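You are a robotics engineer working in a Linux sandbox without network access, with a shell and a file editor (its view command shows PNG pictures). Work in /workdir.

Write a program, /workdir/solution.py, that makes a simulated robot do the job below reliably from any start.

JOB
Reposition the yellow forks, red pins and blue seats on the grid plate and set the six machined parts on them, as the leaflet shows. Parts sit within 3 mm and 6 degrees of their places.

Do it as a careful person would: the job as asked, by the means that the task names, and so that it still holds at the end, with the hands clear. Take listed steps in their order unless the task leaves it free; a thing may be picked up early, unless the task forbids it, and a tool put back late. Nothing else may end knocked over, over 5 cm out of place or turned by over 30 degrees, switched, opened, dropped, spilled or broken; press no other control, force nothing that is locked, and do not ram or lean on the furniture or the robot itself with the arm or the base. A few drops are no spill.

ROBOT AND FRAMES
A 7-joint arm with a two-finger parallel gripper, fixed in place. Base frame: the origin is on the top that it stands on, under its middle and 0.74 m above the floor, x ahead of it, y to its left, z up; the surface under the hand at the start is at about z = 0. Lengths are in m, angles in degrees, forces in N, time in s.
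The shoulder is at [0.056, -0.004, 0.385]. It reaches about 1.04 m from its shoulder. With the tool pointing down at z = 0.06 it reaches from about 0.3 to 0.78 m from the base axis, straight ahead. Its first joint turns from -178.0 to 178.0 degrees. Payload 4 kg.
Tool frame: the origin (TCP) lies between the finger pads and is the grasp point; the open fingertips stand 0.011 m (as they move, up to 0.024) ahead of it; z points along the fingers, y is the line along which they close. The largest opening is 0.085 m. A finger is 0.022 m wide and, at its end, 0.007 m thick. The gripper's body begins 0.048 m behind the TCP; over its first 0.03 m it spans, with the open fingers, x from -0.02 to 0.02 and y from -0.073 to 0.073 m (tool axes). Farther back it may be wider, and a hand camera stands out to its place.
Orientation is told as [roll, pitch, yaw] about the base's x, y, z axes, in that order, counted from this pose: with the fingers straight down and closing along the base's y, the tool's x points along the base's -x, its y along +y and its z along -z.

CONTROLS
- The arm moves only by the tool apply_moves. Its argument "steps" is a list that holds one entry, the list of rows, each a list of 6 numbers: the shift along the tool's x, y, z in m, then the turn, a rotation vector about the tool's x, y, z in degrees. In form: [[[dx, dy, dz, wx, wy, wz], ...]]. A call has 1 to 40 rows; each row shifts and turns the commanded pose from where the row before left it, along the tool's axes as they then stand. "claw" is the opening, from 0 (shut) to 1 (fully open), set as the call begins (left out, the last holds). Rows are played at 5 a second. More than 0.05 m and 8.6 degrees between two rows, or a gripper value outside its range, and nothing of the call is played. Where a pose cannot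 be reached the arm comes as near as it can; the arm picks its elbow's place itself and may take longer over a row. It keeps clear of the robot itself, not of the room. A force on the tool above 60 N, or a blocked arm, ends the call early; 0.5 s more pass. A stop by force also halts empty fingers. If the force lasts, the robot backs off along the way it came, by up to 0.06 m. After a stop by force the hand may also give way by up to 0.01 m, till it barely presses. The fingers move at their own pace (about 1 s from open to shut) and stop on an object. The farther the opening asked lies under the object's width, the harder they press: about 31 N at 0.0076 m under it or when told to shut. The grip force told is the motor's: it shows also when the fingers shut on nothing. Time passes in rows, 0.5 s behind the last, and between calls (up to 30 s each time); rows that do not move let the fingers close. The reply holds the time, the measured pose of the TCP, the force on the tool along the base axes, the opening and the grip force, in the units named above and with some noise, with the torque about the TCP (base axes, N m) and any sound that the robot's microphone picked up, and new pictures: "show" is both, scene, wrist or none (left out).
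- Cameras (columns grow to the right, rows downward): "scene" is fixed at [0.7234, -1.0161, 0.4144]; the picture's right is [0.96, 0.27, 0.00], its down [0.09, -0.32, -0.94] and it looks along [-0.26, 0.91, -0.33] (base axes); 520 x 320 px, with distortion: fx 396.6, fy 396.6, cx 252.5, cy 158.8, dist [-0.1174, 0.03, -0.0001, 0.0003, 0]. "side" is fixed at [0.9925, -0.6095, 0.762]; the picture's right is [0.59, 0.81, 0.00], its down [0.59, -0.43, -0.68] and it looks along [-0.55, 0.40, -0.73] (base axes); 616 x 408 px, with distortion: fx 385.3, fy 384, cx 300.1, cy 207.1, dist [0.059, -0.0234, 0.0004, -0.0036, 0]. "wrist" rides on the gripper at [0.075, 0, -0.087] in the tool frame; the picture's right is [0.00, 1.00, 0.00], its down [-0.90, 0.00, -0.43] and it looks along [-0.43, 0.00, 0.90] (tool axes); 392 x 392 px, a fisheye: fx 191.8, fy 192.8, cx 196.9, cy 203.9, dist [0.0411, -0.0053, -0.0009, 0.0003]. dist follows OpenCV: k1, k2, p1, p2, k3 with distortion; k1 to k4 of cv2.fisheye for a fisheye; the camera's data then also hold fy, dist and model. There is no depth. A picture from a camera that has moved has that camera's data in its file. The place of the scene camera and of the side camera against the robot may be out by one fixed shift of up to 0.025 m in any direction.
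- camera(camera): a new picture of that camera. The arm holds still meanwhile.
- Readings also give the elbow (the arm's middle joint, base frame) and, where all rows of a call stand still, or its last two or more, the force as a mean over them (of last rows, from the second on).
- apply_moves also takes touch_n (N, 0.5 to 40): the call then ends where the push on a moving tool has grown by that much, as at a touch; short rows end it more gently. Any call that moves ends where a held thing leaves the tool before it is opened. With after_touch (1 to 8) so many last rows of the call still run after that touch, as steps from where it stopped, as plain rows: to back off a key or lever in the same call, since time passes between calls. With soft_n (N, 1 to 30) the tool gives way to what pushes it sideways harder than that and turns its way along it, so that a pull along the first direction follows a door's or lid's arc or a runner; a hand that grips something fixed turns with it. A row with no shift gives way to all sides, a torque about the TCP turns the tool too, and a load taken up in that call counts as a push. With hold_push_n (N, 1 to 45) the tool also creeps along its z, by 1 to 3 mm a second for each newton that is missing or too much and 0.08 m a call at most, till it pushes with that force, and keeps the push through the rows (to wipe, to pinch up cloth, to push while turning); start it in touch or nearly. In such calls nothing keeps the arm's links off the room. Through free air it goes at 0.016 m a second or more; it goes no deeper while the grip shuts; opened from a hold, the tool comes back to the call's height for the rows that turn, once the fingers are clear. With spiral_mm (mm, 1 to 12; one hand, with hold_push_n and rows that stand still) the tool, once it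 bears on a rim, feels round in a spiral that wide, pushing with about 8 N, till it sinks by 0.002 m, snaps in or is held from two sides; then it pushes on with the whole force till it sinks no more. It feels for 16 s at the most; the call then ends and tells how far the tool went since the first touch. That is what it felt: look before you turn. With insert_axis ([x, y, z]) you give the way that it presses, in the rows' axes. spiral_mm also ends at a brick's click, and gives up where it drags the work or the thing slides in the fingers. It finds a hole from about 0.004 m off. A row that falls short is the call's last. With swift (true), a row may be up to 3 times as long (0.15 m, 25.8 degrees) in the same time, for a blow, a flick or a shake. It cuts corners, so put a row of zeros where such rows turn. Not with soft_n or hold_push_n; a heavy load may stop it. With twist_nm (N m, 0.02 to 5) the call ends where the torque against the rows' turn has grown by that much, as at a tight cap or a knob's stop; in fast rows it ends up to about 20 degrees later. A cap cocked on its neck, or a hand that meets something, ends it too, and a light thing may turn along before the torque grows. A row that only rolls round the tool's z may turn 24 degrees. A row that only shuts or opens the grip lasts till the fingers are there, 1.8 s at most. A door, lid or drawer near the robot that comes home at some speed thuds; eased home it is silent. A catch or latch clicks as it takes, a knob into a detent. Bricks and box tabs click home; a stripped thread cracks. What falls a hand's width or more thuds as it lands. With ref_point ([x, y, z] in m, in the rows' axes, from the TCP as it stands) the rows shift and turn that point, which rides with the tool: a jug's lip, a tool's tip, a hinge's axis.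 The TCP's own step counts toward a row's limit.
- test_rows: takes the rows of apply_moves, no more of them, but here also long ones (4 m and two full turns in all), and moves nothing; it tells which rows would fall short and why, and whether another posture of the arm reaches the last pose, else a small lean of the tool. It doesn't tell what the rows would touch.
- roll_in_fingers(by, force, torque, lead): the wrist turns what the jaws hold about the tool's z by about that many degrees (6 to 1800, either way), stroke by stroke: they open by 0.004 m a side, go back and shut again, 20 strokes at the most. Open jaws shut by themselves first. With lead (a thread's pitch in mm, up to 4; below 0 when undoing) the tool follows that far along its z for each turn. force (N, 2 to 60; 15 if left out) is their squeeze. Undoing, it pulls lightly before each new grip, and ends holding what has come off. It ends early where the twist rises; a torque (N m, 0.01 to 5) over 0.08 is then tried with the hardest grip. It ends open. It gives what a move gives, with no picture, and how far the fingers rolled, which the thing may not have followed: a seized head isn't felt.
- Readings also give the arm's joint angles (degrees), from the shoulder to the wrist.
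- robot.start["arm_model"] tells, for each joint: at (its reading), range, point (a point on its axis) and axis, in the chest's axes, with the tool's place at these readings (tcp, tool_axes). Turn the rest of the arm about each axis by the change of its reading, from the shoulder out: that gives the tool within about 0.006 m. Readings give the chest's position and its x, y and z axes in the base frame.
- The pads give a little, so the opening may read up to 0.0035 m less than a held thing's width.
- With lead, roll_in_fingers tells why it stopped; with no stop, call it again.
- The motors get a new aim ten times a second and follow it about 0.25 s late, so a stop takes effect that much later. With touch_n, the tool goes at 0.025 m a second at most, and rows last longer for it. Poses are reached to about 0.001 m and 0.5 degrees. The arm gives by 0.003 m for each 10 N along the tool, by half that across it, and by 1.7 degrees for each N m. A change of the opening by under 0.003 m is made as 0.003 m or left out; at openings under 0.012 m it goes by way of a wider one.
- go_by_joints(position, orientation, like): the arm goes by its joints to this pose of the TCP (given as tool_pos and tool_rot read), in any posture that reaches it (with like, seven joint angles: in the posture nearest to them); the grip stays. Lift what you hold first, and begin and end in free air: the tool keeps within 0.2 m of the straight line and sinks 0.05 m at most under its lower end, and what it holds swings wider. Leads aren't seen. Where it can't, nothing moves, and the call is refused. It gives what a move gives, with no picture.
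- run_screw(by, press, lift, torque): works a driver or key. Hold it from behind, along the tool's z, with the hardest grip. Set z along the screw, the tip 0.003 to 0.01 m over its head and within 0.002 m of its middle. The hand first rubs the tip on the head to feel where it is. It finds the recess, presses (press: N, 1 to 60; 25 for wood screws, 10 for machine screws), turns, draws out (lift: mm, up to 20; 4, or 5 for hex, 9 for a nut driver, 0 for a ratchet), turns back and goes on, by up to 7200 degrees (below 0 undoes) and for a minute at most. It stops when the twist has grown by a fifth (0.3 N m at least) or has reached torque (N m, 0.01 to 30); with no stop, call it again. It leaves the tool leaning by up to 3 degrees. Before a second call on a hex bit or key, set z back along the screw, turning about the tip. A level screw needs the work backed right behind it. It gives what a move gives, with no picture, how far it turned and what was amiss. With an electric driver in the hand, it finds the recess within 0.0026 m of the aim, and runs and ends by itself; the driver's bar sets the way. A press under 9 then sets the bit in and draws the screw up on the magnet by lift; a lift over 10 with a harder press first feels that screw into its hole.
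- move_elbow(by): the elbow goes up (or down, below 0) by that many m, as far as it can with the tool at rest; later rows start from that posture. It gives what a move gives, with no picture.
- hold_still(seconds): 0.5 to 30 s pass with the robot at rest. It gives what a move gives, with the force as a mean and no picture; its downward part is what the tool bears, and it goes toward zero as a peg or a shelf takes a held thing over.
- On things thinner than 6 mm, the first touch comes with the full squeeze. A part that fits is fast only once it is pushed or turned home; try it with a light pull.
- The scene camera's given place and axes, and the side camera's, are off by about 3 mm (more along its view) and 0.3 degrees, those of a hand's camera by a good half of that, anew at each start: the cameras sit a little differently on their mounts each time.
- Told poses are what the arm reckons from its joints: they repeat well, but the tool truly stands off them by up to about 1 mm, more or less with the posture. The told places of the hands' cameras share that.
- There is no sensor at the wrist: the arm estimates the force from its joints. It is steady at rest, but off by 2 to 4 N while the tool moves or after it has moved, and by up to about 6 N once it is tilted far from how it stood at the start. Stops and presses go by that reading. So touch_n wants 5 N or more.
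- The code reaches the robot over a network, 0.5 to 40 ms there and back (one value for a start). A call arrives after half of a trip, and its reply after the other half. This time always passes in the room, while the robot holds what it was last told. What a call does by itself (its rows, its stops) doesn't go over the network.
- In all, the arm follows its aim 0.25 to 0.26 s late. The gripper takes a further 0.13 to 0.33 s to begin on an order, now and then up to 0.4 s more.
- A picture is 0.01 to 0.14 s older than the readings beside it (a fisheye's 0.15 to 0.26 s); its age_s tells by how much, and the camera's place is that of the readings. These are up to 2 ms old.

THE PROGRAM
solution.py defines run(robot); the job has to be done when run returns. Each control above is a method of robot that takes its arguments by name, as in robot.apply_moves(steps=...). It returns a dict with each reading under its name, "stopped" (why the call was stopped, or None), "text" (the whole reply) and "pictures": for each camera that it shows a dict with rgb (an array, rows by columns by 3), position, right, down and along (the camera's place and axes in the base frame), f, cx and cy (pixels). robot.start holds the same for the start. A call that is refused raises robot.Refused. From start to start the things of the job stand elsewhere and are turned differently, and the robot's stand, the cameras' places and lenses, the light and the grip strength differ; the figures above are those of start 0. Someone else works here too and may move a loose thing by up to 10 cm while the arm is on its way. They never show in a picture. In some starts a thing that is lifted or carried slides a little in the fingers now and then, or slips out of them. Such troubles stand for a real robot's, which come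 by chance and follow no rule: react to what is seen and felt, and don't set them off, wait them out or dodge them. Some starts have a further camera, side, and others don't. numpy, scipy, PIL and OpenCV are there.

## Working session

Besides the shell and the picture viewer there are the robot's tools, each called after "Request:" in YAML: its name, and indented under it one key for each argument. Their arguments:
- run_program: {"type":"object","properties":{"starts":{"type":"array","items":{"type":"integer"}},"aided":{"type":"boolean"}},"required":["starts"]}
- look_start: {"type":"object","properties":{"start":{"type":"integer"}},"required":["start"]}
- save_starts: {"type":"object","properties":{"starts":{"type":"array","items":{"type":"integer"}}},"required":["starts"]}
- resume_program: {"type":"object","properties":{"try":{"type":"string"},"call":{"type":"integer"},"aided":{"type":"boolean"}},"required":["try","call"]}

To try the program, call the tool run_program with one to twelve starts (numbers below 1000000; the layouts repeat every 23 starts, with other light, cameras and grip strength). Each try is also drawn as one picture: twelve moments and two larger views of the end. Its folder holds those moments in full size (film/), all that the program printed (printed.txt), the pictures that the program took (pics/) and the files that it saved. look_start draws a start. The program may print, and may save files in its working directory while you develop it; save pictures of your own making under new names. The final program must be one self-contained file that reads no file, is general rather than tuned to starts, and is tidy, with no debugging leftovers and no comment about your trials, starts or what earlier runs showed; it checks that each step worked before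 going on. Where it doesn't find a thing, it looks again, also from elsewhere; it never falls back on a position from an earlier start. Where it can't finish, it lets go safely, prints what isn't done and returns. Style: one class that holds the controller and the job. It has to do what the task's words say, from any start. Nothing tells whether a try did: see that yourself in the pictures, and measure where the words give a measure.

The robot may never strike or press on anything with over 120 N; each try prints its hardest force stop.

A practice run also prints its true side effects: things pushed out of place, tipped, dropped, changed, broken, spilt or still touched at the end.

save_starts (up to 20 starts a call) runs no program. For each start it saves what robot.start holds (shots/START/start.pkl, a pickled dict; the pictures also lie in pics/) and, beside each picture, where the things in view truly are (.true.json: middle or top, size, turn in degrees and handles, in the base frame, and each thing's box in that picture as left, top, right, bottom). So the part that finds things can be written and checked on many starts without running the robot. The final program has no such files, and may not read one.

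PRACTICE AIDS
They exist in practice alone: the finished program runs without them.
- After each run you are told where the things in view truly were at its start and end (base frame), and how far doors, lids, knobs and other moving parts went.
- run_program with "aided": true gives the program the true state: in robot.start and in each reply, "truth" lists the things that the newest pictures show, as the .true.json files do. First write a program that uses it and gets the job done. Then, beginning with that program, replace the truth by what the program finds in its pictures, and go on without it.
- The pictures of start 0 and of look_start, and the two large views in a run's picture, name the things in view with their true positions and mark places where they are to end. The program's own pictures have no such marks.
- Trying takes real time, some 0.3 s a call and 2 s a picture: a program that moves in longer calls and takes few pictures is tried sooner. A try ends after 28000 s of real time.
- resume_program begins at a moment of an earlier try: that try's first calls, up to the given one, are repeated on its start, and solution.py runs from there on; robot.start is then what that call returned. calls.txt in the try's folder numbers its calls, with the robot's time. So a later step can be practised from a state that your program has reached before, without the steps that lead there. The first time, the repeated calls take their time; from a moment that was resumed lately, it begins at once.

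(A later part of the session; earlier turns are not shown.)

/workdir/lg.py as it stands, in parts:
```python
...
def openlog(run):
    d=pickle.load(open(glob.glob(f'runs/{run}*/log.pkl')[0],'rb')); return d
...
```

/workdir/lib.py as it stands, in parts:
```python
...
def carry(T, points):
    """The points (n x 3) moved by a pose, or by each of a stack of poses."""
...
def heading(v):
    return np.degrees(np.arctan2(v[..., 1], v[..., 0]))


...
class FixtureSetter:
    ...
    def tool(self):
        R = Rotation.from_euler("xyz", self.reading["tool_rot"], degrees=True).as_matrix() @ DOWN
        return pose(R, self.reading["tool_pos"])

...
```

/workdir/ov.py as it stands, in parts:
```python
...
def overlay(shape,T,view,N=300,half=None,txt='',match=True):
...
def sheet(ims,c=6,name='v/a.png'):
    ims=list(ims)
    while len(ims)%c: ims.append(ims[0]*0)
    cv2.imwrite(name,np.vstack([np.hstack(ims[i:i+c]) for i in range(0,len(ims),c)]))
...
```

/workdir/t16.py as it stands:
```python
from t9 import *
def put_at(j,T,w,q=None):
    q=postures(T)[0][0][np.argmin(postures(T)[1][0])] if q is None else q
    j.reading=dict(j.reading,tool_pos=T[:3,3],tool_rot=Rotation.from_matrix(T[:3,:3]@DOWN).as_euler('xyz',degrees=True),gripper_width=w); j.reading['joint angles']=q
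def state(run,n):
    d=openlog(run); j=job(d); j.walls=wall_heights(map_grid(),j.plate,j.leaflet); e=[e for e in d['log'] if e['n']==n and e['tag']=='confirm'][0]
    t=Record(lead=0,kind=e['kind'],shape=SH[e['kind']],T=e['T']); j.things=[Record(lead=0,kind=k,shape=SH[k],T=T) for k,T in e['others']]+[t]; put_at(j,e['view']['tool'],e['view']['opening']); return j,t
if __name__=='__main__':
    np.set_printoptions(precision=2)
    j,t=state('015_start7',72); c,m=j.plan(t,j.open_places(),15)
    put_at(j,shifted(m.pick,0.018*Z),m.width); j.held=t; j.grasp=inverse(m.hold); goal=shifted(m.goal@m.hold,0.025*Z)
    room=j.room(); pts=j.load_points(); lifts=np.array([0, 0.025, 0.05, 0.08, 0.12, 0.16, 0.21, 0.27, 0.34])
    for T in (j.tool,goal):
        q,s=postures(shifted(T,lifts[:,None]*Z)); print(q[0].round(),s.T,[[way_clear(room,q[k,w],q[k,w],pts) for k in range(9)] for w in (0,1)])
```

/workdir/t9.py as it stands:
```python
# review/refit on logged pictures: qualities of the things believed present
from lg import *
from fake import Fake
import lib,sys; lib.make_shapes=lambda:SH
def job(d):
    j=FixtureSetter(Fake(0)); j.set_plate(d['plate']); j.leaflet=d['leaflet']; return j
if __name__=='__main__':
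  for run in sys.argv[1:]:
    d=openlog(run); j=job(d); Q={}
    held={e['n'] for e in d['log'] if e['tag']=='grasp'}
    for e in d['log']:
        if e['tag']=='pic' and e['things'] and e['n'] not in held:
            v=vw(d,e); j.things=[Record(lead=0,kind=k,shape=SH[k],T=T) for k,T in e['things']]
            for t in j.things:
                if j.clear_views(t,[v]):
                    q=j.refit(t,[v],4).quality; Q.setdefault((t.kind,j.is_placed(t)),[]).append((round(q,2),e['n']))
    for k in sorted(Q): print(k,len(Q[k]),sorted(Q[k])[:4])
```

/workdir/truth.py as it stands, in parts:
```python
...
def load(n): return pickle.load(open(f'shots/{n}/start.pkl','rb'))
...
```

Request:
run_program:
  starts: [19,21,22,43,39,31,40,26]
  aided: true

```text
start 19: the program ran to its end; ended at 1878 s after 1029 calls; force stops 0; side effects: none; picture: runs/022_start19/film.png
truly, at the start (base frame, m): yellow fork middle [0.606, 0.032, 0.018], turned -143.0 degrees; yellow fork middle [0.7, 0.209, 0.045], turned 0.0 degrees; red locating pin middle [0.294, 0.058, 0.024], turned 33.0 degrees; red locating pin middle [0.313, 0.14, 0.024], turned -72.0 degrees; red locating pin middle [0.625, -0.06, 0.012], turned 168.0 degrees; red locating pin middle [0.884, 0.214, 0.024], turned 17.0 degrees; blue seat middle [0.42, 0.083, 0.018], turned 60.0 degrees; blue seat middle [0.37, 0.401, 0.019], turned 178.0 degrees; blue seat middle [0.291, 0.255, 0.019], turned 91.0 degrees; brass shaft middle [0.093, 0.331, 0.012], turned 91.0 degrees; pillow block middle [0.406, 0.013, 0.022], turned 16.0 degrees; black tie bar middle [0.218, 0.294, 0.008], turned 120.0 degrees; brass bush middle [0.784, 0.202, 0.02], turned 135.0 degrees; steel bush middle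 [0.744, -0.039, 0.02], turned 135.0 degrees; nylon bush middle [0.753, 0.096, 0.02], turned -167.0 degrees
truly, at the end (base frame, m): yellow fork middle [0.486, 0.295, 0.045], turned 90.0 degrees; yellow fork middle [0.374, 0.295, 0.045], turned -90.0 degrees; red locating pin middle [0.052, -0.022, 0.012], turned 7.0 degrees; red locating pin middle [0.37, 0.145, 0.031], turned -104.0 degrees; red locating pin middle [0.55, 0.205, 0.031], turned -21.0 degrees; red locating pin middle [0.49, 0.145, 0.031], turned -13.0 degrees; blue seat middle [0.42, 0.083, 0.018], turned 60.0 degrees; blue seat middle [0.37, 0.401, 0.019], turned 178.0 degrees; blue seat middle [0.291, 0.255, 0.019], turned 91.0 degrees; brass shaft middle [0.093, 0.331, 0.012], turned 91.0 degrees; pillow block middle [0.406, 0.013, 0.022], turned 17.0 degrees; black tie bar middle [0.218, 0.294, 0.008], turned 120.0 degrees; brass bush middle [0.784, 0.202, 0.02], turned 135.0 degrees; steel bush middle [0.744, -0.039, 0.02], turned 135.0 degrees; nylon bush middle [0.753, 0.096, 0.02], turned -167.0 degrees; leaflet middle [0.664, 0.476, 0.133], turned 2.0 degrees
Trying again: the fork slipped.
Trying again: the pin slipped.
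Trying again: the pin slipped.
Stopping: the pin would not go on.
Not done: pin at B1, seat at E4, seat at F3, seat at G4, pillow block at A1-B1, tie bar at C1-D2, shaft at A3-C4, brass bush at E4, steel bush at F3, nylon bush at G4

start 21: the program ran to its end; ended at 1053 s after 559 calls; force stops 0; side effects: none; picture: runs/022_start21/film.png
truly, at the start (base frame, m): yellow fork middle [0.399, 0.363, 0.011], turned 174.0 degrees; yellow fork middle [0.35, 0.191, 0.045], turned -180.0 degrees; red locating pin middle [0.732, 0.072, 0.024], turned -100.0 degrees; red locating pin middle [0.261, 0.25, 0.024], turned -155.0 degrees; red locating pin middle [0.633, 0.333, 0.024], turned -128.0 degrees; red locating pin middle [0.695, -0.019, 0.012], turned 10.0 degrees; blue seat middle [0.76, 0.168, 0.019], turned -84.0 degrees; blue seat middle [0.953, 0.261, 0.018], turned 89.0 degrees; blue seat middle [0.55, 0.327, 0.019], turned 0.0 degrees; brass shaft middle [0.903, 0.012, 0.012], turned 54.0 degrees; pillow block middle [0.859, 0.314, 0.022], turned 111.0 degrees; black tie bar middle [0.772, -0.033, 0.008], turned 11.0 degrees; brass bush middle [0.266, 0.126, 0.02], turned -106.0 degrees; steel bush middle [0.547, 0.015, 0.02], turned 59.0 degrees; nylon bush middle [0.322, 0.398, 0.02], turned 69.0 degrees; leaflet middle [0.467, -0.148, 0.133], turned 175.0 degrees
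truly, at the end (base frame, m): yellow fork middle [0.676, 0.105, 0.045], turned 90.0 degrees; yellow fork middle [0.564, 0.105, 0.045], turned -90.0 degrees; red locating pin middle [0.62, 0.255, 0.031], turned -71.0 degrees; red locating pin middle [0.68, 0.255, 0.031], turned 90.0 degrees; red locating pin middle [0.56, 0.255, 0.031], turned -131.0 degrees; red locating pin middle [0.5, 0.195, 0.031], turned 64.0 degrees; blue seat middle [0.38, 0.135, 0.025], turned 100.0 degrees; blue seat middle [0.44, 0.075, 0.025], turned -161.0 degrees; blue seat middle [0.32, 0.075, 0.025], turned -29.0 degrees; brass shaft middle [0.621, 0.105, 0.066], turned 180.0 degrees; pillow block middle [0.649, 0.255, 0.058], turned 180.0 degrees; black tie bar middle [0.53, 0.225, 0.044], turned 45.0 degrees; brass bush middle [0.439, 0.076, 0.052], turned -45.0 degrees; steel bush middle [0.38, 0.135, 0.052], turned -170.0 degrees; nylon bush middle [0.319, 0.074, 0.052], turned 150.0 degrees; leaflet middle [0.467, -0.148, 0.133], turned 175.0 degrees
Trying again: the fork slipped.
Trying again: the fork slipped.
Trying again: the fork slipped.
Trying again: the fork slipped.
Trying again: the pin slipped.
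Trying again: the pin slipped.
Trying again: the pin slipped.
Trying again: the seat slipped.
Trying again: the shaft slipped.
Trying again: the nylon bush slipped.
All is in place.

start 22: the program ran to its end; ended at 1103 s after 591 calls; force stops 0; side effects: none; picture: runs/022_start22/film.png
truly, at the start (base frame, m): yellow fork middle [0.25, 0.301, 0.045], turned -180.0 degrees; yellow fork middle [0.454, 0.422, 0.018], turned -14.0 degrees; red locating pin middle [0.268, 0.421, 0.024], turned -93.0 degrees; red locating pin middle [0.416, 0.46, 0.024], turned -22.0 degrees; red locating pin middle [0.266, 0.463, 0.024], turned -91.0 degrees; red locating pin middle [0.328, 0.396, 0.012], turned 2.0 degrees; blue seat middle [0.363, 0.052, 0.019], turned -180.0 degrees; blue seat middle [0.519, 0.044, 0.019], turned -177.0 degrees; blue seat middle [0.625, 0.071, 0.018], turned 58.0 degrees; brass shaft middle [0.703, 0.385, 0.012], turned -164.0 degrees; pillow block middle [0.653, 0.27, 0.022], turned 87.0 degrees; black tie bar middle [0.781, 0.251, 0.008], turned 56.0 degrees; brass bush middle [0.197, 0.438, 0.02], turned 172.0 degrees; steel bush middle [-0.003, 0.275, 0.02], turned 113.0 degrees; nylon bush middle [0.135, 0.204, 0.02], turned 162.0 degrees; leaflet middle [0.448, -0.087, 0.133], turned -179.0 degrees
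truly, at the end (base frame, m): yellow fork middle [0.576, 0.155, 0.045], turned 90.0 degrees; yellow fork middle [0.464, 0.155, 0.045], turned -90.0 degrees; red locating pin middle [0.4, 0.245, 0.031], turned -62.0 degrees; red locating pin middle [0.579, 0.305, 0.031], turned -56.0 degrees; red locating pin middle [0.46, 0.305, 0.031], turned -97.0 degrees; red locating pin middle [0.52, 0.305, 0.031], turned 161.0 degrees; blue seat middle [0.28, 0.185, 0.025], turned 48.0 degrees; blue seat middle [0.34, 0.125, 0.025], turned -18.0 degrees; blue seat middle [0.22, 0.125, 0.025], turned 11.0 degrees; brass shaft middle [0.519, 0.156, 0.066], turned 180.0 degrees; pillow block middle [0.549, 0.304, 0.058], turned 180.0 degrees; black tie bar middle [0.43, 0.276, 0.044], turned -135.0 degrees; brass bush middle [0.341, 0.126, 0.052], turned 76.0 degrees; steel bush middle [0.28, 0.184, 0.052], turned -45.0 degrees; nylon bush middle [0.22, 0.124, 0.052], turned 132.0 degrees; leaflet middle [0.448, -0.087, 0.133], turned -179.0 degrees
Trying again: the fork slipped.
Trying again: the pin slipped.
Trying again: the seat slipped.
Trying again: the pillow block slipped.
Trying again: the grip on the pillow block failed.
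Trying again: the shaft slipped.
Trying again: the shaft slipped.
Trying again: the grip on the brass bush failed.
Trying again: the steel bush slipped.
Trying again: the grip on the steel bush failed.
Trying again: the grip on the steel bush failed.
Trying again: the steel bush slipped.
All is in place.

start 43: the program ran to its end; ended at 1598 s after 806 calls; force stops 0; side effects: none; picture: runs/022_start43/film.png
truly, at the start (base frame, m): yellow fork middle [0.448, 0.479, 0.018], turned -37.0 degrees; yellow fork middle [0.074, 0.362, 0.018], turned 13.0 degrees; red locating pin middle [0.602, 0.057, 0.024], turned -172.0 degrees; red locating pin middle [0.604, 0.414, 0.024], turned -174.0 degrees; red locating pin middle [0.528, 0.04, 0.012], turned -4.0 degrees; red locating pin middle [0.224, 0.365, 0.024], turned -99.0 degrees; blue seat middle [0.745, 0.259, 0.018], turned 74.0 degrees; blue seat middle [0.282, 0.363, 0.018], turned -176.0 degrees; blue seat middle [0.602, 0.386, 0.019], turned -177.0 degrees; brass shaft middle [0.698, 0.117, 0.012], turned -118.0 degrees; pillow block middle [0.853, 0.173, 0.022], turned -17.0 degrees; black tie bar middle [0.779, 0.339, 0.008], turned 12.0 degrees; brass bush middle [0.507, 0.391, 0.02], turned -5.0 degrees; steel bush middle [0.164, 0.088, 0.02], turned 144.0 degrees; nylon bush middle [0.304, 0.046, 0.02], turned 148.0 degrees; leaflet middle [0.58, -0.087, 0.133], turned 177.0 degrees
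truly, at the end (base frame, m): yellow fork middle [0.514, 0.155, 0.045], turned -90.0 degrees; yellow fork middle [0.626, 0.155, 0.045], turned 90.0 degrees; red locating pin middle [0.57, 0.305, 0.031], turned -65.0 degrees; red locating pin middle [0.51, 0.305, 0.031], turned 177.0 degrees; red locating pin middle [0.45, 0.245, 0.031], turned 41.0 degrees; red locating pin middle [0.63, 0.305, 0.031], turned 146.0 degrees; blue seat middle [0.27, 0.125, 0.025], turned -160.0 degrees; blue seat middle [0.33, 0.185, 0.025], turned 172.0 degrees; blue seat middle [0.391, 0.125, 0.025], turned 32.0 degrees; brass shaft middle [0.57, 0.155, 0.066], turned 0.0 degrees; pillow block middle [0.6, 0.306, 0.058], turned 0.0 degrees; black tie bar middle [0.48, 0.276, 0.044], turned -135.0 degrees; brass bush middle [0.391, 0.125, 0.052], turned 42.0 degrees; steel bush middle [0.33, 0.185, 0.052], turned 90.0 degrees; nylon bush middle [0.27, 0.125, 0.052], turned -137.0 degrees; leaflet middle [0.58, -0.087, 0.133], turned 177.0 degrees
Trying again: the pin slipped.
Trying again: the pin slipped.
Trying again: the pin slipped.
Trying again: the pin slipped.
Trying again: the grip on the pin failed.
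Trying again: the seat slipped.
Trying again: the seat slipped.
Trying again: the seat slipped.
Trying again: the seat slipped.
Trying again: the pillow block slipped.
Trying again: the pillow block slipped.
Trying again: the tie bar slipped.
Trying again: the steel bush slipped.
All is in place.

start 39: the program ran to its end; ended at 528 s after 209 calls; force stops 0; side effects: none; picture: runs/022_start39/film.png
truly, at the start (base frame, m): yellow fork middle [0.35, 0.201, 0.045], turned 180.0 degrees; yellow fork middle [0.35, 0.141, 0.045], turned 180.0 degrees; red locating pin middle [0.36, -0.023, 0.024], turned 123.0 degrees; red locating pin middle [0.5, 0.085, 0.031], turned 180.0 degrees; red locating pin middle [0.337, 0.265, 0.024], turned -61.0 degrees; red locating pin middle [0.299, -0.073, 0.012], turned -173.0 degrees; blue seat middle [0.741, 0.071, 0.018], turned 22.0 degrees; blue seat middle [0.588, 0.279, 0.019], turned 180.0 degrees; blue seat middle [0.499, 0.296, 0.018], turned 15.0 degrees; brass shaft middle [0.823, 0.051, 0.012], turned 95.0 degrees; pillow block middle [0.722, 0.357, 0.022], turned 29.0 degrees; black tie bar middle [0.779, 0.172, 0.008], turned -42.0 degrees; brass bush middle [0.421, 0.364, 0.02], turned 42.0 degrees; steel bush middle [0.231, 0.19, 0.02], turned -102.0 degrees; nylon bush middle [0.42, 0.275, 0.02], turned -66.0 degrees; leaflet middle [0.547, -0.177, 0.133], turned -177.0 degrees
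truly, at the end (base frame, m): yellow fork middle [0.564, 0.055, 0.045], turned -90.0 degrees; yellow fork middle [0.088, 0.099, 0.011], turned 125.0 degrees; red locating pin middle [0.36, -0.023, 0.024], turned 123.0 degrees; red locating pin middle [0.5, 0.085, 0.031], turned 180.0 degrees; red locating pin middle [0.337, 0.265, 0.024], turned -61.0 degrees; red locating pin middle [0.299, -0.073, 0.012], turned -173.0 degrees; blue seat middle [0.741, 0.071, 0.018], turned 22.0 degrees; blue seat middle [0.588, 0.279, 0.019], turned 180.0 degrees; blue seat middle [0.499, 0.296, 0.018], turned 15.0 degrees; brass shaft middle [0.823, 0.051, 0.012], turned 95.0 degrees; pillow block middle [0.722, 0.357, 0.022], turned 29.0 degrees; black tie bar middle [0.779, 0.172, 0.008], turned -42.0 degrees; brass bush middle [0.421, 0.364, 0.02], turned 42.0 degrees; steel bush middle [0.237, 0.367, 0.02], turned -145.0 degrees; nylon bush middle [0.42, 0.275, 0.02], turned -66.0 degrees
Trying again: the fork slipped.
Trying again: the grip on the fork failed.
Trying again: the grip on the fork failed.
Trying again: the fork slipped.
Trying again: the grip on the fork failed.
Trying again: the grip on the fork failed.
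Trying again: no grip was found for the fork.
Trying again: no grip was found for the fork.
Trying again: no grip was found for the fork.
Trying again: no grip was found for the fork.
Trying again: no grip was found for the fork.
Trying again: no grip was found for the fork.
Trying again: no grip was found for the fork.
Trying again: no grip was found for the fork.
Trying again: no grip was found for the fork.
Trying again: no grip was found for the fork.
Trying again: no grip was found for the fork.
Trying again: no grip was found for the fork.
Trying again: no grip was found for the fork.
Trying again: no grip was found for the fork.
Trying again: no grip was found for the fork.
Stopping: the fork would not go on.
Not done: fork at A3-A4, pin at A1, pin at B1, pin at C1, pin at D2, seat at E4, seat at F3, seat at G4, pillow block at A1-B1, tie bar at C1-D2, shaft at A3-C4, brass bush at E4, steel bush at F3, nylon bush at G4

start 31: the program ran to its end; ended at 681 s after 283 calls; force stops 1, the hardest at 60 N; side effects: none; picture: runs/022_start31/film.png
truly, at the start (base frame, m): yellow fork middle [0.7, -0.251, 0.045], turned 0.0 degrees; yellow fork middle [0.578, -0.34, 0.018], turned 103.0 degrees; red locating pin middle [0.372, -0.373, 0.024], turned 150.0 degrees; red locating pin middle [0.495, -0.022, 0.024], turned 122.0 degrees; red locating pin middle [0.68, -0.324, 0.024], turned -90.0 degrees; red locating pin middle [0.473, -0.361, 0.024], turned 49.0 degrees; blue seat middle [0.331, -0.004, 0.019], turned 5.0 degrees; blue seat middle [0.669, -0.002, 0.019], turned 1.0 degrees; blue seat middle [0.61, -0.135, 0.025], turned 0.0 degrees; brass shaft middle [0.106, -0.233, 0.012], turned -18.0 degrees; pillow block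 middle [0.2, -0.078, 0.022], turned 117.0 degrees; black tie bar middle [0.311, -0.445, 0.008], turned -106.0 degrees; brass bush middle [0.803, -0.222, 0.02], turned 128.0 degrees; steel bush middle [0.862, -0.382, 0.02], turned -142.0 degrees; nylon bush middle [0.873, -0.22, 0.02], turned -24.0 degrees; leaflet middle [0.638, 0.14, 0.133], turned 6.0 degrees
truly, at the end (base frame, m): yellow fork middle [0.183, 0.119, 0.011], turned 139.0 degrees; yellow fork middle [0.486, -0.104, 0.045], turned 90.0 degrees; red locating pin middle [0.372, -0.373, 0.024], turned 150.0 degrees; red locating pin middle [0.495, -0.022, 0.024], turned 122.0 degrees; red locating pin middle [0.68, -0.324, 0.024], turned -90.0 degrees; red locating pin middle [0.473, -0.361, 0.024], turned 49.0 degrees; blue seat middle [0.331, -0.004, 0.019], turned 5.0 degrees; blue seat middle [0.669, -0.002, 0.019], turned 1.0 degrees; blue seat middle [0.61, -0.135, 0.025], turned 0.0 degrees; brass shaft middle [0.106, -0.233, 0.012], turned -18.0 degrees; pillow block middle [0.197, -0.079, 0.022], turned 117.0 degrees; black tie bar middle [0.311, -0.445, 0.008], turned -106.0 degrees; brass bush middle [0.803, -0.222, 0.02], turned 128.0 degrees; steel bush middle [0.862, -0.382, 0.02], turned -142.0 degrees; nylon bush middle [0.873, -0.22, 0.02], turned -24.0 degrees; leaflet middle [0.638, 0.14, 0.133], turned 6.0 degrees
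Trying again: the arm did not get where it should.
Trying again: the fork slipped.
Trying again: the fork slipped.
Trying again: the fork slipped.
Trying again: the fork slipped.
Trying again: the grip on the fork failed.
Trying again: the grip on the fork failed.
Trying again: the arm did not get where it should.
Stopping: the fork would not go on.
Not done: fork at A3-A4, pin at A1, pin at B1, pin at C1, pin at D2, seat at E4, seat at F3, seat at G4, pillow block at A1-B1, tie bar at C1-D2, shaft at A3-C4, brass bush at E4, steel bush at F3, nylon bush at G4

start 40: the program ran to its end; ended at 735 s after 386 calls; force stops 0; side effects: none; picture: runs/022_start40/film.png
truly, at the start (base frame, m): yellow fork middle [0.661, 0.143, 0.029], turned 0.0 degrees; yellow fork middle [0.578, 0.116, 0.018], turned -77.0 degrees; red locating pin middle [0.537, 0.472, 0.012], turned 0.0 degrees; red locating pin middle [0.446, 0.07, 0.024], turned -55.0 degrees; red locating pin middle [0.429, 0.137, 0.024], turned 126.0 degrees; red locating pin middle [0.243, 0.292, 0.012], turned 100.0 degrees; blue seat middle [0.335, 0.445, 0.019], turned 174.0 degrees; blue seat middle [0.221, 0.472, 0.018], turned -50.0 degrees; blue seat middle [0.672, 0.436, 0.018], turned -160.0 degrees; brass shaft middle [0.068, 0.281, 0.012], turned -48.0 degrees; pillow block middle [0.323, 0.007, 0.022], turned -6.0 degrees; black tie bar middle [0.196, 0.275, 0.008], turned -113.0 degrees; brass bush middle [0.786, 0.195, 0.02], turned 29.0 degrees; steel bush middle [0.83, 0.31, 0.02], turned -6.0 degrees; nylon bush middle [0.793, 0.027, 0.02], turned -114.0 degrees
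truly, at the end (base frame, m): yellow fork middle [0.436, 0.345, 0.045], turned 90.0 degrees; yellow fork middle [0.324, 0.345, 0.045], turned -90.0 degrees; red locating pin middle [0.38, 0.196, 0.031], turned -54.0 degrees; red locating pin middle [0.5, 0.255, 0.031], turned -89.0 degrees; red locating pin middle [0.44, 0.196, 0.031], turned 57.0 degrees; red locating pin middle [0.32, 0.195, 0.031], turned 1.0 degrees; blue seat middle [0.68, 0.376, 0.025], turned 139.0 degrees; blue seat middle [0.62, 0.315, 0.025], turned 134.0 degrees; blue seat middle [0.56, 0.375, 0.025], turned -41.0 degrees; brass shaft middle [0.0, 0.34, 0.012], turned -22.0 degrees; pillow block middle [0.351, 0.195, 0.058], turned 0.0 degrees; black tie bar middle [0.47, 0.225, 0.044], turned -135.0 degrees; brass bush middle [0.786, 0.195, 0.02], turned 29.0 degrees; steel bush middle [0.83, 0.31, 0.02], turned -6.0 degrees; nylon bush middle [0.793, 0.027, 0.02], turned -114.0 degrees
Trying again: the fork slipped.
Trying again: the pin slipped.
Trying again: the pin slipped.
Trying again: the pin slipped.
Trying again: the pin slipped.
Trying again: the pin slipped.
Trying again: the pin slipped.
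Trying again: the seat slipped.
Trying again: the shaft slipped.
Trying again: the shaft slipped.
Stopping: the shaft would not go on.
Not done: shaft at A3-C4, brass bush at E4, steel bush at F3, nylon bush at G4

start 26: the program ran to its end; ended at 783 s after 447 calls; force stops 0; side effects: none; picture: runs/022_start26/film.png
truly, at the start (base frame, m): yellow fork middle [0.221, 0.468, 0.018], turned 121.0 degrees; yellow fork middle [0.25, 0.241, 0.045], turned 180.0 degrees; red locating pin middle [0.168, 0.238, 0.024], turned -73.0 degrees; red locating pin middle [0.503, 0.078, 0.024], turned -12.0 degrees; red locating pin middle [0.466, 0.45, 0.024], turned 91.0 degrees; red locating pin middle [0.132, 0.392, 0.012], turned -56.0 degrees; blue seat middle [0.618, 0.446, 0.018], turned 2.0 degrees; blue seat middle [0.364, 0.379, 0.019], turned -2.0 degrees; blue seat middle [0.339, 0.069, 0.018], turned -19.0 degrees; brass shaft middle [0.82, 0.078, 0.012], turned 90.0 degrees; pillow block middle [0.7, 0.498, 0.022], turned -106.0 degrees; black tie bar middle [0.743, 0.208, 0.008], turned 166.0 degrees; brass bush middle [0.221, 0.376, 0.02], turned -17.0 degrees; steel bush middle [0.117, 0.431, 0.02], turned 7.0 degrees; nylon bush middle [0.098, 0.271, 0.02], turned -164.0 degrees; leaflet middle [0.369, -0.088, 0.133], turned 179.0 degrees
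truly, at the end (base frame, m): yellow fork middle [0.576, 0.155, 0.045], turned 90.0 degrees; yellow fork middle [0.464, 0.155, 0.045], turned -90.0 degrees; red locating pin middle [0.52, 0.305, 0.031], turned 91.0 degrees; red locating pin middle [0.58, 0.305, 0.031], turned -103.0 degrees; red locating pin middle [0.461, 0.305, 0.031], turned 121.0 degrees; red locating pin middle [0.4, 0.245, 0.031], turned 162.0 degrees; blue seat middle [0.22, 0.125, 0.025], turned -174.0 degrees; blue seat middle [0.28, 0.185, 0.025], turned 56.0 degrees; blue seat middle [0.34, 0.125, 0.025], turned -47.0 degrees; brass shaft middle [0.521, 0.155, 0.066], turned 0.0 degrees; pillow block middle [0.55, 0.306, 0.058], turned 1.0 degrees; black tie bar middle [0.431, 0.276, 0.044], turned 45.0 degrees; brass bush middle [0.341, 0.125, 0.052], turned -92.0 degrees; steel bush middle [0.279, 0.186, 0.052], turned 7.0 degrees; nylon bush middle [0.22, 0.125, 0.052], turned 167.0 degrees; leaflet middle [0.369, -0.088, 0.133], turned 179.0 degrees
Trying again: the pin slipped.
Trying again: the pin slipped.
Trying again: the pin slipped.
Trying again: the pin slipped.
Trying again: the grip on the pin failed.
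Trying again: the pin slipped.
Trying again: the pin slipped.
Trying again: the tie bar slipped.
All is in place.
```

```bash
cd /workdir && f(){ grep -v "REFUSED\|SEARCH\|left the tool" runs/$1/dbg.txt | cut -c1-125; }; f 022_start19 | grep -B4 -A6 "DROPPED pin" | tail -12; echo; f 022_start39 | head -48
```

```text
[123 t245] RECOVER pin 0.0
[124 t246] forget pin [293.1  58.3  -0.3]
[130 t257] searched; missing []
[134 t268] confirm pin q 0.81 moved 1.0 0.1 err [-0.4 -1.6 -0.9] tilt 0/0  
[134 t268] PICK pin [294.6  57.4  -0.3] tilt 22 w 24 open 33 -> ['B1'] tilt 23
[141 t274] DROPPED pin [364.4  99.5 110.5]
*** Trying again: the pin slipped.
[141 t278] RECOVER pin 0.0
[142 t279] forget pin [294.6  57.4  -0.3]
[174 t340] searched; missing ['pin']
[176 t350] confirm pin q 0.67 moved 0.9 2.6 err [-0.5 -0.4 -0.9] tilt 0/0  
[176 t350] PICK pin [312.5 139.6  -0.3] tilt 15 w 24 open 33 -> ['A1'] tilt 15

[27 t71] confirm fork q 0.69 moved 1.7 0.2 err [ 0.9 -1.4 -0.8] tilt 0/0  
[27 t71] PICK fork [350.9 143.8   6.5] tilt 15 w 68 open 78 -> ['A3', 'A4'] tilt 15
[34 t78] DROPPED fork [373.2 133.1 184.2]
*** Trying again: the fork slipped.
[34 t83] RECOVER fork 0.0
[35 t84] forget fork [350.9 143.8   6.5]
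[45 t108] searched; missing []
[50 t125] confirm fork q 0.48 moved 1.1 0.5 err [-0.1 -0.9 -0.2] tilt 113/113  
[50 t125] PICK fork [195.2  60.7  21.7] tilt 45 w 68 open 85 -> ['A3', 'A4'] tilt 68
[55 t135] forget fork [195.2  60.7  21.7]
[61 t145] searched; missing []
*** Trying again: the grip on the fork failed.
[63 t155] confirm fork q 0.74 moved 1.0 0.2 err [-0.3 -0.8 -0.2] tilt 113/113  
[63 t155] PICK fork [154.8  54.2  21.7] tilt 38 w 68 open 85 -> ['A3', 'A4'] tilt 75
[68 t165] forget fork [154.8  54.2  21.7]
[74 t177] searched; missing []
*** Trying again: the grip on the fork failed.
[76 t185] confirm fork q 0.78 moved 1.0 0.3 err [-0.7 -0.5 -0.2] tilt 113/113  
[80 t195] confirm fork q 0.86 moved 1.4 0.5 err [-1.1 -0.1 -0.7] tilt 0/0  
[80 t195] PICK fork [348.9 205.1   6.5] tilt 7 w 14 open 23 -> ['A3', 'A4'] tilt 8
[87 t201] DROPPED fork [541.3 146.5 103.3]
*** Trying again: the fork slipped.
[87 t206] RECOVER fork 0.0139
[94 t218] lowered [252.2 324.   75.5] [0.5 0.7 8.1]
[95 t218] confirm fork q 0.00 moved 1.0 3.5 err [34.5 41.  20.2] tilt 2/90  
[95 t218] forget fork [258.5 342.2   0.5]
[97 t222] searched; missing []
[99 t237] confirm fork q 0.67 moved 0.6 0.2 err [-0.4 -0.9 -0.2] tilt 90/90  
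[99 t237] PICK fork [248.4 321.5  22. ] tilt 15 w 68 open 78 -> bench tilt 15
[108 t253] lowered [234.4 368.   22.3] [0.2 0.1 1.6]
[109 t253] confirm fork q 0.72 moved 0.3 0.2 err [-0.9 -0.5 -0.2] tilt 90/90  
[114 t265] confirm fork q 0.80 moved 0.4 0.1 err [-1.3 -0.3 -0.2] tilt 90/90  
[114 t265] PICK fork [273.4 367.7  22. ] tilt 67 w 68 open 78 -> ['C3', 'C4'] tilt 23
[126 t283] grasp w 67.9 [-0.6  0.9  1.9] [-0.1 -0.  -0.1] err [1.7 1.  0.4] tilt 0/0
[128 t287] push True 3.7s [ 1.1  0.1 -0. ] F [2.2 1.8 6.8]
[132 t291] confirm fork q 0.76 moved 1.3 0.3 err [ 0.3  0.1 -0.2] tilt 0/0 PLACED 
[132 t291] forget fork [120.   55.   21.7]
[138 t303] searched; missing []
[140 t311] confirm fork q 0.80 moved 0.8 0.3 err [-0.7 -0.3 -0.2] tilt 113/113  
[144 t327] confirm steel bush q 0.48 moved 0.7 0.8 err [ 0.5 -0.6 -0.7] tilt 0/0  
[144 t327] PICK steel bush [231.5 189.4  -0. ] tilt 15 w 34 open 44 -> bench tilt 15
[153 t342] lowered [240.7 368.   44.3] [ 0.6 -0.8  0.9]
[154 t342] confirm steel bush q 0.52 moved 0.7 0.1 err [-1.   0.2 -0.7] tilt 0/0  
[156 t348] confirm fork q 0.75 moved 0.5 0.1 err [-1.2 -0.4 -0.2] tilt 113/113  
[156 t348] PICK fork [119.5  55.1  21.7] tilt 45 w 68 open 85 -> ['E3', 'F3'] tilt 68
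[161 t359] forget fork [119.5  55.1  21.7]
[169 t377] searched; missing []
*** Trying again: the grip on the fork failed.
```

```bash
cd /workdir && f(){ grep -v "REFUSED\|SEARCH\|left the tool" runs/$1/dbg.txt | cut -c1-125; }; f 022_start31 | grep -v "slipped\|RECOVER" | head -62; echo; f 022_start40 | grep -B3 -A12 "DROPPED shaft" | tail -24
```

```text
[23 t66] confirm fork q 0.72 moved 1.4 0.0 err [-1.8 -0.7 -0.2] tilt 90/90  
[23 t66] PICK fork [ 612.9 -331.9   22. ] tilt 53 w 68 open 78 -> ['C3', 'C4'] tilt 38
[34 t85] grasp w 67.8 [-1.1  0.5  2.3] [-0.1 -0.2  0.1] err [-1.  -0.1  1.5] tilt 0/4
[36 t89] push True 3.7s [-0.4  0.   0.8] F [-1.   2.6  8.5]
[40 t93] confirm fork q 0.78 moved 1.8 0.2 err [-0.9  0.4 -0.4] tilt 0/0 PLACED 
[42 t98] confirm fork q 0.79 moved 1.7 0.7 err [-0.2 -0.9 -0.8] tilt 0/0  
[42 t98] PICK fork [ 699.8 -256.1    6.5] tilt 15 w 68 open 78 -> ['A3', 'A4'] tilt 15
*** Trying again: the arm did not get where it should.
[54 t120] lowered [ 235.1 -377.8   62.1] [-0.1  0.4 -6.9]
[55 t120] confirm fork q 0.81 moved 23.6 89.9 err [-0.9 -0.6 -0.2] tilt 90/90  
[57 t124] confirm fork q 0.80 moved 0.3 0.0 err [-1.2 -0.5 -0.2] tilt 90/90  
[57 t124] PICK fork [ 194.1 -377.    22. ] tilt 22 w 68 open 78 -> ['C1', 'C2'] tilt 68
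[67 t143] grasp w 67.8 [-0.8  0.3 -0.5] [ 0.1 -0.3  0. ] err [-0.4 -0.1 -1.2] tilt 0/0
[69 t146] push True 3.6s [ 0.  -0.5 -0.5] F [-5.8 -0.6  4. ]
[73 t150] confirm fork q 0.75 moved 1.2 0.2 err [-0.  -0.7 -0.8] tilt 0/0  
[76 t161] confirm fork q 0.80 moved 1.9 0.0 err [-0.4  1.1 -0.8] tilt 0/0  
[76 t161] PICK fork [ 489.4 -222.9    6.5] tilt 15 w 14 open 23 -> ['A3', 'A4'] tilt 15
[83 t166] DROPPED fork [ 432.4 -136.6  150.4]
[84 t173] forget fork [ 489.4 -222.9    6.5]
[92 t186] searched; missing []
[94 t195] confirm fork q 0.80 moved 0.5 0.3 err [-0.8  0.4 -0.2] tilt 90/90  
[94 t195] PICK fork [ 383.5 -134.9   42. ] tilt 15 w 68 open 78 -> ['A1', 'A2'] tilt 75
[101 t204] DROPPED fork [344.6 -95.5 113. ]
[102 t211] forget fork [ 383.5 -134.9   42. ]
[108 t222] searched; missing []
[113 t242] confirm fork q 0.81 moved 1.1 0.7 err [ 0.7 -0.2 -0. ] tilt 95/95  
[113 t242] PICK fork [223.  -18.3  44.4] tilt 67 w 14 open 33 -> ['A3', 'A4'] tilt 45
[120 t250] DROPPED fork [ 266.6 -111.3  114.4]
[121 t255] forget fork [223.  -18.3  44.4]
[130 t271] searched; missing []
[135 t292] confirm fork q 0.67 moved 1.1 0.0 err [-0.3 -0.6 -0.2] tilt 113/113  
[135 t292] PICK fork [224.8  -4.   21.7] tilt 52 w 68 open 78 -> bench tilt 52
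[142 t301] DROPPED fork [225.8  35.2 129.3]
[143 t307] forget fork [224.8  -4.   21.7]
[152 t323] searched; missing []
[152 t323] forget fork [185.7  54.7  21.7]
[156 t336] searched; missing []
[156 t336] DRAG fork [185.2  54.5  21.7]
[162 t355] dragged
[162 t355] forget fork [185.2  54.5  21.7]
[168 t372] searched; missing []
[172 t389] confirm fork q 0.73 moved 0.8 0.1 err [-0.5 -0.1 -0.2] tilt 113/113  
[172 t389] PICK fork [218.1  53.5  21.7] tilt 52 w 80 open 85 -> bench tilt 52
[177 t401] forget fork [218.1  53.5  21.7]
[182 t415] searched; missing []
*** Trying again: the grip on the fork failed.
[182 t415] forget fork [190.6  83.3  21.7]
[188 t430] POSTURE [  2.2  15.4  -2.3 127.7  69.3  -0.9  72.7] [  5.   15.4   0.6 127.8  77.2  -1.5  64.4]
[191 t441] searched; missing []
[191 t441] DRAG fork [191.   82.9  21.7]
[199 t467] dragged
[199 t467] forget fork [191.   82.9  21.7]
[203 t474] searched; missing []
[203 t474] DRAG fork [191.   82.3  21.7]
[209 t492] dragged
[209 t492] forget fork [191.   82.3  21.7]
[213 t498] searched; missing []
[213 t498] DRAG fork [191.8  81.4  21.7]
[219 t516] dragged
[219 t516] forget fork [191.8  81.4  21.7]
[223 t523] searched; missing []
[225 t532] confirm fork q 0.64 moved 1.4 0.3 err [-1.7 -0.9 -0.2] tilt 113/113  

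[355 t650] confirm tie bar q 0.80 moved 1.0 0.5 err [-0.8  0.3 -0.5] tilt 180/0 PLACED 
[357 t656] confirm shaft q 0.72 moved 2.1 0.1 err [ 0.8 -1.4  0. ] tilt 0/0  
[357 t656] PICK shaft [ 68.8 279.6  12. ] tilt 23 w 28 open 37 -> ['A3', 'C4'] tilt 23
[365 t664] DROPPED shaft [ 91.2 357.9 144. ]
*** Trying again: the shaft slipped.
[365 t668] RECOVER shaft 0.0
[366 t669] forget shaft [ 68.8 279.6  12. ]
[372 t679] searched; missing []
[374 t686] confirm shaft q 0.76 moved 1.0 0.3 err [-0.3 -0.7  0. ] tilt 0/60  
[374 t686] PICK shaft [ 18.7 336.3  12. ] tilt 15 w 28 open 37 -> ['A3', 'C4'] tilt 15
*** Trying again: the shaft slipped.
[382 t700] RECOVER shaft 0.0
[383 t701] forget shaft [ 18.7 336.3  12. ]
[385 t704] searched; missing ['shaft']
[385 t704] searched; missing ['shaft']
[385 t704] searched; missing ['shaft']
```

```bash
cd /workdir && cat > jl.py <<'E'
# jl.py run a b : per-call joints / pose / force
import pickle,sys,glob,numpy as np
np.set_printoptions(precision=0,suppress=True,linewidth=200)
d=pickle.load(open(glob.glob(f'runs/{sys.argv[1]}*/log.pkl')[0],'rb'))
for n,k,a,q,p,r,s,F in d['joints']:
    if int(sys.argv[2])<=n<=int(sys.argv[3]) and k!='camera': print(n,k[:5],len(a['steps'][0]) if 'steps' in a else '',{x:(round(y,2)) for x,y in a.items() if x in('claw','touch_n','hold_push_n')} or '',np.array(q),np.array(p)*1e3,np.array(r),np.array(F),(s or '')[:60])
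E
python3 jl.py 022_start39 49 55; python3 jl.py 022_start31 43 50; grep -n "STOP" runs/022_start31/dbg.txt | grep -v "left the" | cut -c1-150;  python3 jl.py 022_start40 378 386
```

```text
49 apply 4  [ 57.  61.   0. 106.  10.  58.   4.] [219. 162.  67.] [  -0.  -45. -111.] [ 2.  1. -2.] 
51 apply 5 {'claw': 1.0} [ 56.  64.   1. 110.  10.  51.   3.] [208. 133.  39.] [  -0.  -46. -112.] [ 3.  2. -2.] 
52 apply 3 {'touch_n': 10} [ 56.  65.   1. 111.  11.  48.   2.] [205. 124.  29.] [  -0.  -46. -112.] [ 1.  1. -0.] 
53 apply 1 {'claw': 0.0} [ 56.  66.   1. 111.  11.  49.   2.] [204. 124.  30.] [  -0.  -46. -112.] [1. 1. 0.] 
54 apply 1 {'claw': 1.0} [ 56.  66.   1. 111.  11.  49.   2.] [205. 125.  29.] [   0.  -46. -112.] [ 2.  1. -0.] 
55 apply 4  [ 56.  61.   0. 106.  10.  59.   3.] [220. 161.  68.] [   0.  -46. -112.] [ 0.  1. -1.] 
43 apply 5 {'claw': np.float64(0.92)} [-19.  70. -13.  53.  32.  57.  87.] [ 700. -236.   62.] [  0. -15. -90.] [0. 0. 1.] 
44 apply 3 {'touch_n': 10} [-19.  72. -13.  52.  32.  57.  88.] [ 700. -238.   49.] [ -0. -15. -90.] [-0.  0.  1.] 
45 apply 1 {'claw': 0.0} [-19.  72. -13.  52.  32.  57.  88.] [ 700. -238.   49.] [ -0. -15. -90.] [-0.  1.  1.] 
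46 apply 2  [-19.  70. -13.  52.  32.  58.  88.] [ 700. -239.   67.] [ -0. -15. -90.] [-0.  2. -2.] 
47 apply 20  [-13.  47.   2. 111.   4.  35.  10.] [ 398. -104.   81.] [  0. -14. 180.] [12.  1. 14.] 
48 hold_   [-13.  47.   2. 112.   4.  35.  10.] [ 398. -104.   81.] [  0. -14. 180.] [12.  1. 14.] 
49 apply 3  [-13.  44.   2. 112.   4.  39.  11.] [ 388. -104.  104.] [  0. -15. 180.] [-1.  1. -2.] 
50 apply 14  [-52.  49.   6. 105.  14.  34.  44.] [ 235. -378.   76.] [   0.  -15. -180.] [-1.  1. -2.] 
87:[228 t539] STOP apply_moves stopped in row 1: the force on the tool passed its limit at 60 N (the readings are from af
97:[247 t593] STOP apply_moves stopped in row 40: the arm was blocked (forearm on something outside); the commanded pose 
378 apply 2  [ 122.   51.   19.  121.   -6.   18. -116.] [ 17. 337.  45.] [  0.  15. 167.] [ 0.  0. -6.] 
379 apply 2  [ 122.   45.   22.  116.   -4.   29. -115.] [ 18. 367. 100.] [  0.  15. 167.] [ 0. -1. -5.] 
380 apply 1  [ 127.   41.   29.  116.   -9.   34. -108.] [ 20. 366. 134.] [  0.  15. 167.] [ 1.  1. -4.] 
381 apply 2  [142.  40.  51. 114. -22.  45. -93.] [ 18. 366. 186.] [ -0.  15. 167.] [ 0.  0. -5.] 
382 apply 2  [147.  35.  59. 111. -18.  55. -93.] [ 19. 368. 246.] [  0.  15. 167.] [ 1. -1.  0.] stopped in row 2: the held thing left the tool; the commande
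383 hold_   [147.  35.  59. 110. -18.  55. -93.] [ 19. 368. 246.] [  0.  15. 167.] [ 1. -1.  0.] 
384 apply 2  [149.  32.  62. 108. -15.  60. -95.] [ 19. 368. 276.] [  0.  15. 168.] [ 1. -1. -0.] 
385 apply 1 {'claw': 1.0} [149.  32.  62. 108. -15.  60. -95.] [ 19. 368. 276.] [  0.  15. 168.] [ 1. -1. -0.] 
386 apply 1 {'claw': 1.0} [149.  32.  62. 108. -15.  60. -95.] [ 19. 368. 276.] [  0.  15. 168.] [ 1. -1.  0.] 
```

```bash
cd /workdir && export OMP_NUM_THREADS=1 OPENBLAS_NUM_THREADS=1 && grep -h -A1 "PICK.*\(w 68 open 85\|w 80 open 85\|w 14 open [34]\|w 2[248] open [45]\|w 3[26] open [56]\)" runs/0[12]*/dbg.txt | grep -v "^--" | cut -c1-100 | paste - - | awk '{print substr($0,1,150)}' | head -30; grep -h "grasp" runs/0[12]*/dbg.txt | python3 -c "
import sys,re
for l in sys.stdin:
    m=re.findall(r'\[([-\d. ]+)\]',l)
    if len(m)>=2:
        a=[float(x) for x in m[0].split()]; b=[float(x) for x in m[1].split()]
        if max(map(abs,a))>3.2 or max(map(abs,b))>5: print(l.strip()[:130])
"; cat > t29.py <<'E'
from t16 import *
np.set_printoptions(precision=3,suppress=True,linewidth=200)
ims=[]; d=openlog('022_start39')
for n in (50,63,76):
    e=[e for e in d['log'] if e['n']==n and e['tag']=='confirm'][0]; v=vw(d,e); print(carry(e['T'],SH['fork'].middle),heading(e['T'][:3,0]),heading(v.tool[:3,1]))
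    ims.append(overlay(SH['fork'],e['T'],v,330,half=0.11))
sheet(ims,3)
E
rm -f v/a.png; python3 t29.py
```

```text
[166 t304] PICK pillow block [904.5 306.4  -0.3] tilt 52 w 32 open 51 legs 1 -> ['A1', 'B1'] tilt 53	[172 t314] grasp q 0.62 w 31.9 [-2.1  0.  -0.8] [
[24 t59] PICK fork [541.8 107.7  24. ] tilt 0 w 80 open 85 legs 2 -> bench tilt 0	[30 t72] grasp q 0.71/0.73 w 79.9 [-1.1  0.2  0.9] [ 0.2  0.  -0.3] 
[287 t480] PICK shaft [820.   77.8  12. ] tilt 22 w 28 open 56 legs 1 -> ['A3', 'C4'] tilt 23	[293 t491] grasp q 0.17/0.20 w 27.6 [0. 0. 0.] [0. 0. 0.
[20 t50] PICK fork [948.8  80.3  21.2] tilt 68 w 80 open 85 legs 2 -> bench tilt 68	[29 t68] grasp q 0.67/0.69 w 80.0 [0.  0.1 0.7] [ 0.5 -0.  -0. ] e
[230 t398] PICK tie bar [784.5 316.8  -0. ] tilt 30 w 22 open 41 legs 1 -> ['C1', 'D2'] tilt 30	[236 t410] grasp q 0.67/0.70 w 21.9 [0.5 0.5 1.2] [ 0.
[244 t421] PICK shaft [791.7  55.2  12. ] tilt 15 w 28 open 47 legs 1 -> ['A3', 'C4'] tilt 15	[250 t431] grasp q 0.51/0.50 w 27.5 [-2.   0.3  0.1] [-0
[27 t75] PICK fork [655. -23.  22.] tilt 23 w 68 open 85 legs 1 -> ['A3', 'A4'] tilt 68	[34 t92] grasp q 0.54/0.60 w 68.4 [-0.2  1.   1.8] [-0.8  1.4 
[20 t60] PICK fork [948.1  79.   22. ] tilt 67 w 80 open 85 legs 2 -> bench tilt 68	[25 t67] STOP apply_moves stopped in row 5: the held thing left th
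[27 t67] PICK fork [444.5 387.   22. ] tilt 0 w 80 open 85 -> bench tilt 0	[36 t87] lowered [570.1 478.1  24.7] [0.2 0.3 1.2]
[113 t242] PICK fork [223.  -18.3  44.4] tilt 67 w 14 open 33 -> ['A3', 'A4'] tilt 45	[120 t250] DROPPED fork [ 266.6 -111.3  114.4]
[172 t389] PICK fork [218.1  53.5  21.7] tilt 52 w 80 open 85 -> bench tilt 52	[175 t396] STOP apply_moves stopped in row 1: the held thing left the t
[225 t532] PICK fork [191.3  79.9  21.7] tilt 15 w 68 open 85 -> bench tilt 16	[228 t539] STOP apply_moves stopped in row 1: the force on the tool pas
[50 t125] PICK fork [195.2  60.7  21.7] tilt 45 w 68 open 85 -> ['A3', 'A4'] tilt 68	[55 t135] forget fork [195.2  60.7  21.7]
[63 t155] PICK fork [154.8  54.2  21.7] tilt 38 w 68 open 85 -> ['A3', 'A4'] tilt 75	[68 t165] forget fork [154.8  54.2  21.7]
[156 t348] PICK fork [119.5  55.1  21.7] tilt 45 w 68 open 85 -> ['E3', 'F3'] tilt 68	[161 t359] forget fork [119.5  55.1  21.7]
[175 t396] PICK fork [81.3 69.5 21.7] tilt 45 w 68 open 85 -> ['E3', 'F3'] tilt 68	[180 t408] forget fork [81.3 69.5 21.7]
[24 t72] PICK fork [540.7 107.9  22. ] tilt 0 w 80 open 85 -> bench tilt 0	[33 t92] lowered [724.6   0.6  36.9] [0.5 0.1 0.6]
[188 t320] grasp q 0.59 w 31.9 [1.6 0.2 4.7] [ 0.3  1.9 -0. ] err [-1.6 -0.6 -3.4] tilt 2/2
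[95 t202] grasp q 0.44 w 23.7 [ 0.2  0.7 -1.8] [-0.8  9.1 -1.5] err [-0.8  1.1 -1. ] tilt 9/0
[171 t339] grasp q 0.65/0.77 w 23.9 [-0.8  0.3 -0.1] [ 1.6 -5.3 -0.3] err [-0.6 -0.1 -0.5] tilt 6/0
[206 t500] grasp q 0.45/0.65 w 23.3 [-3.1 -0.2  3.9] [-0.  19.6 -0.2] err [ 2.2  2.2 -3.8] tilt 109/90
[30 t73] grasp q 0.42/0.67 w 68.0 [-2.5 -0.  -1.5] [-0.2 -6.2 -0.2] err [-0.4 -0.  -1.2] tilt 6/7
[268 t530] grasp q 0.50/0.64 w 22.0 [-0.   0.2  5.9] [0.  2.9 0.5] err [-0.   0.9 -4.8] tilt 177/1
[150 t294] grasp q 0.58/0.71 w 38.0 [-2.7  0.4  0.3] [ 0.8 -7.6  0.3] err [ 2.1  2.2 -0.9] tilt 8/1
[215 t353] grasp q 0.54/0.74 w 21.8 [1.  0.  4.1] [ 0.1  0.7 -0.1] err [-1.  -1.6 -1.2] tilt 179/1
[58 t129] grasp q 0.49/0.73 w 23.3 [-1.7  0.2  3.1] [ 0. 19. -0.] err [-0.6  2.7 -3.4] tilt 109/90
[200 t378] grasp q 0.43/0.62 w 38.1 [-3.2  0.4  0.8] [ 0.3 -6.4  0.2] err [ 3.1 -2.7 -2.9] tilt 6/1
[43 t91] grasp q 0.18/0.83 w 14.1 [ 5.7  0.1 17.3] [ 0.7  0.6 -0.1] err [ 0.1 -1.1 -0.6] tilt 1/0
[45 t95] grasp q 0.56/0.75 w 14.1 [0.9 0.4 3.7] [-0.4 -3.6  0.1] err [ 0.4 -0.2 -0.2] tilt 3/4
[130 t255] grasp q 0.54/0.76 w 23.6 [0.1 0.4 3.6] [ 0.1  2.1 -0.1] err [ 1.1 -0.9 -0.5] tilt 2/1
[221 t389] grasp q 0.33/0.48 w 37.6 [0.7 0.3 3.8] [ 0.1  1.9 -0. ] err [ 0.8 -0.  -0.7] tilt 2/1
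[72 t159] grasp q 0.46/0.66 w 23.1 [-1.6  0.5  3.8] [-0.1 19.7 -0.5] err [-0.5  2.2 -3.5] tilt 110/90
[115 t248] grasp q 0.41/0.63 w 23.1 [-1.5  0.3  4.8] [-0.1  3.6  0.3] err [ 0.4 -2.1 -3. ] tilt 87/91
[150 t303] grasp q 0.62/0.91 w 23.7 [-3.6  0.1  2.6] [  0.4 -10.2   0.4] err [-1.9  1.8 -4.1] tilt 10/0
[141 t293] grasp w 68.0 [-6.6  0.6 -1.3] [-0.2 -1.7 -0.4] err [ 0.2 -0.2 -1.7] tilt 2/2
[343 t651] grasp w 37.6 [-1.3  0.4 -3.6] [ 0.4 -4.3  0.3] err [ 2.  -1.6  0.9] tilt 4/2
[364 t695] grasp w 37.2 [0.2 0.2 3.4] [ 0.1 16.   0. ] err [ 0.3 -1.8  1.2] tilt 16/4
[84 t183] grasp w 14.1 [2.2 0.4 5.8] [ 0.3 -5.1  0.1] err [-0.3  1.7  1.1] tilt 5/7
[232 t439] grasp w 23.6 [-3.5  0.3  6.4] [ 0.2 28.   0.3] err [ 0.   3.6 -4.4] tilt 28/0
[403 t874] grasp w 23.6 [-3.1  0.6  4.6] [-0.2 21.6 -0.3] err [ 3.6 -0.8 -5.2] tilt 22/0
[447 t963] grasp w 23.9 [ 0.3  0.4 -0.1] [ 1.7 13.   1. ] err [ 1.1 -0.1 -0.5] tilt 13/15
[660 t1356] grasp w 38.0 [-3.4 -0.4  1.7] [-0.8 -0.4 -0.8] err [ 0.4 -1.  -1.8] tilt 1/0
[0.194 0.098 0.011] -177.52507354045227 -21.442405494354794
[0.166 0.09  0.011] 164.34728052924547 -39.738022058062406
[0.139 0.087 0.011] 150.2456918913016 -53.52230571902147
```

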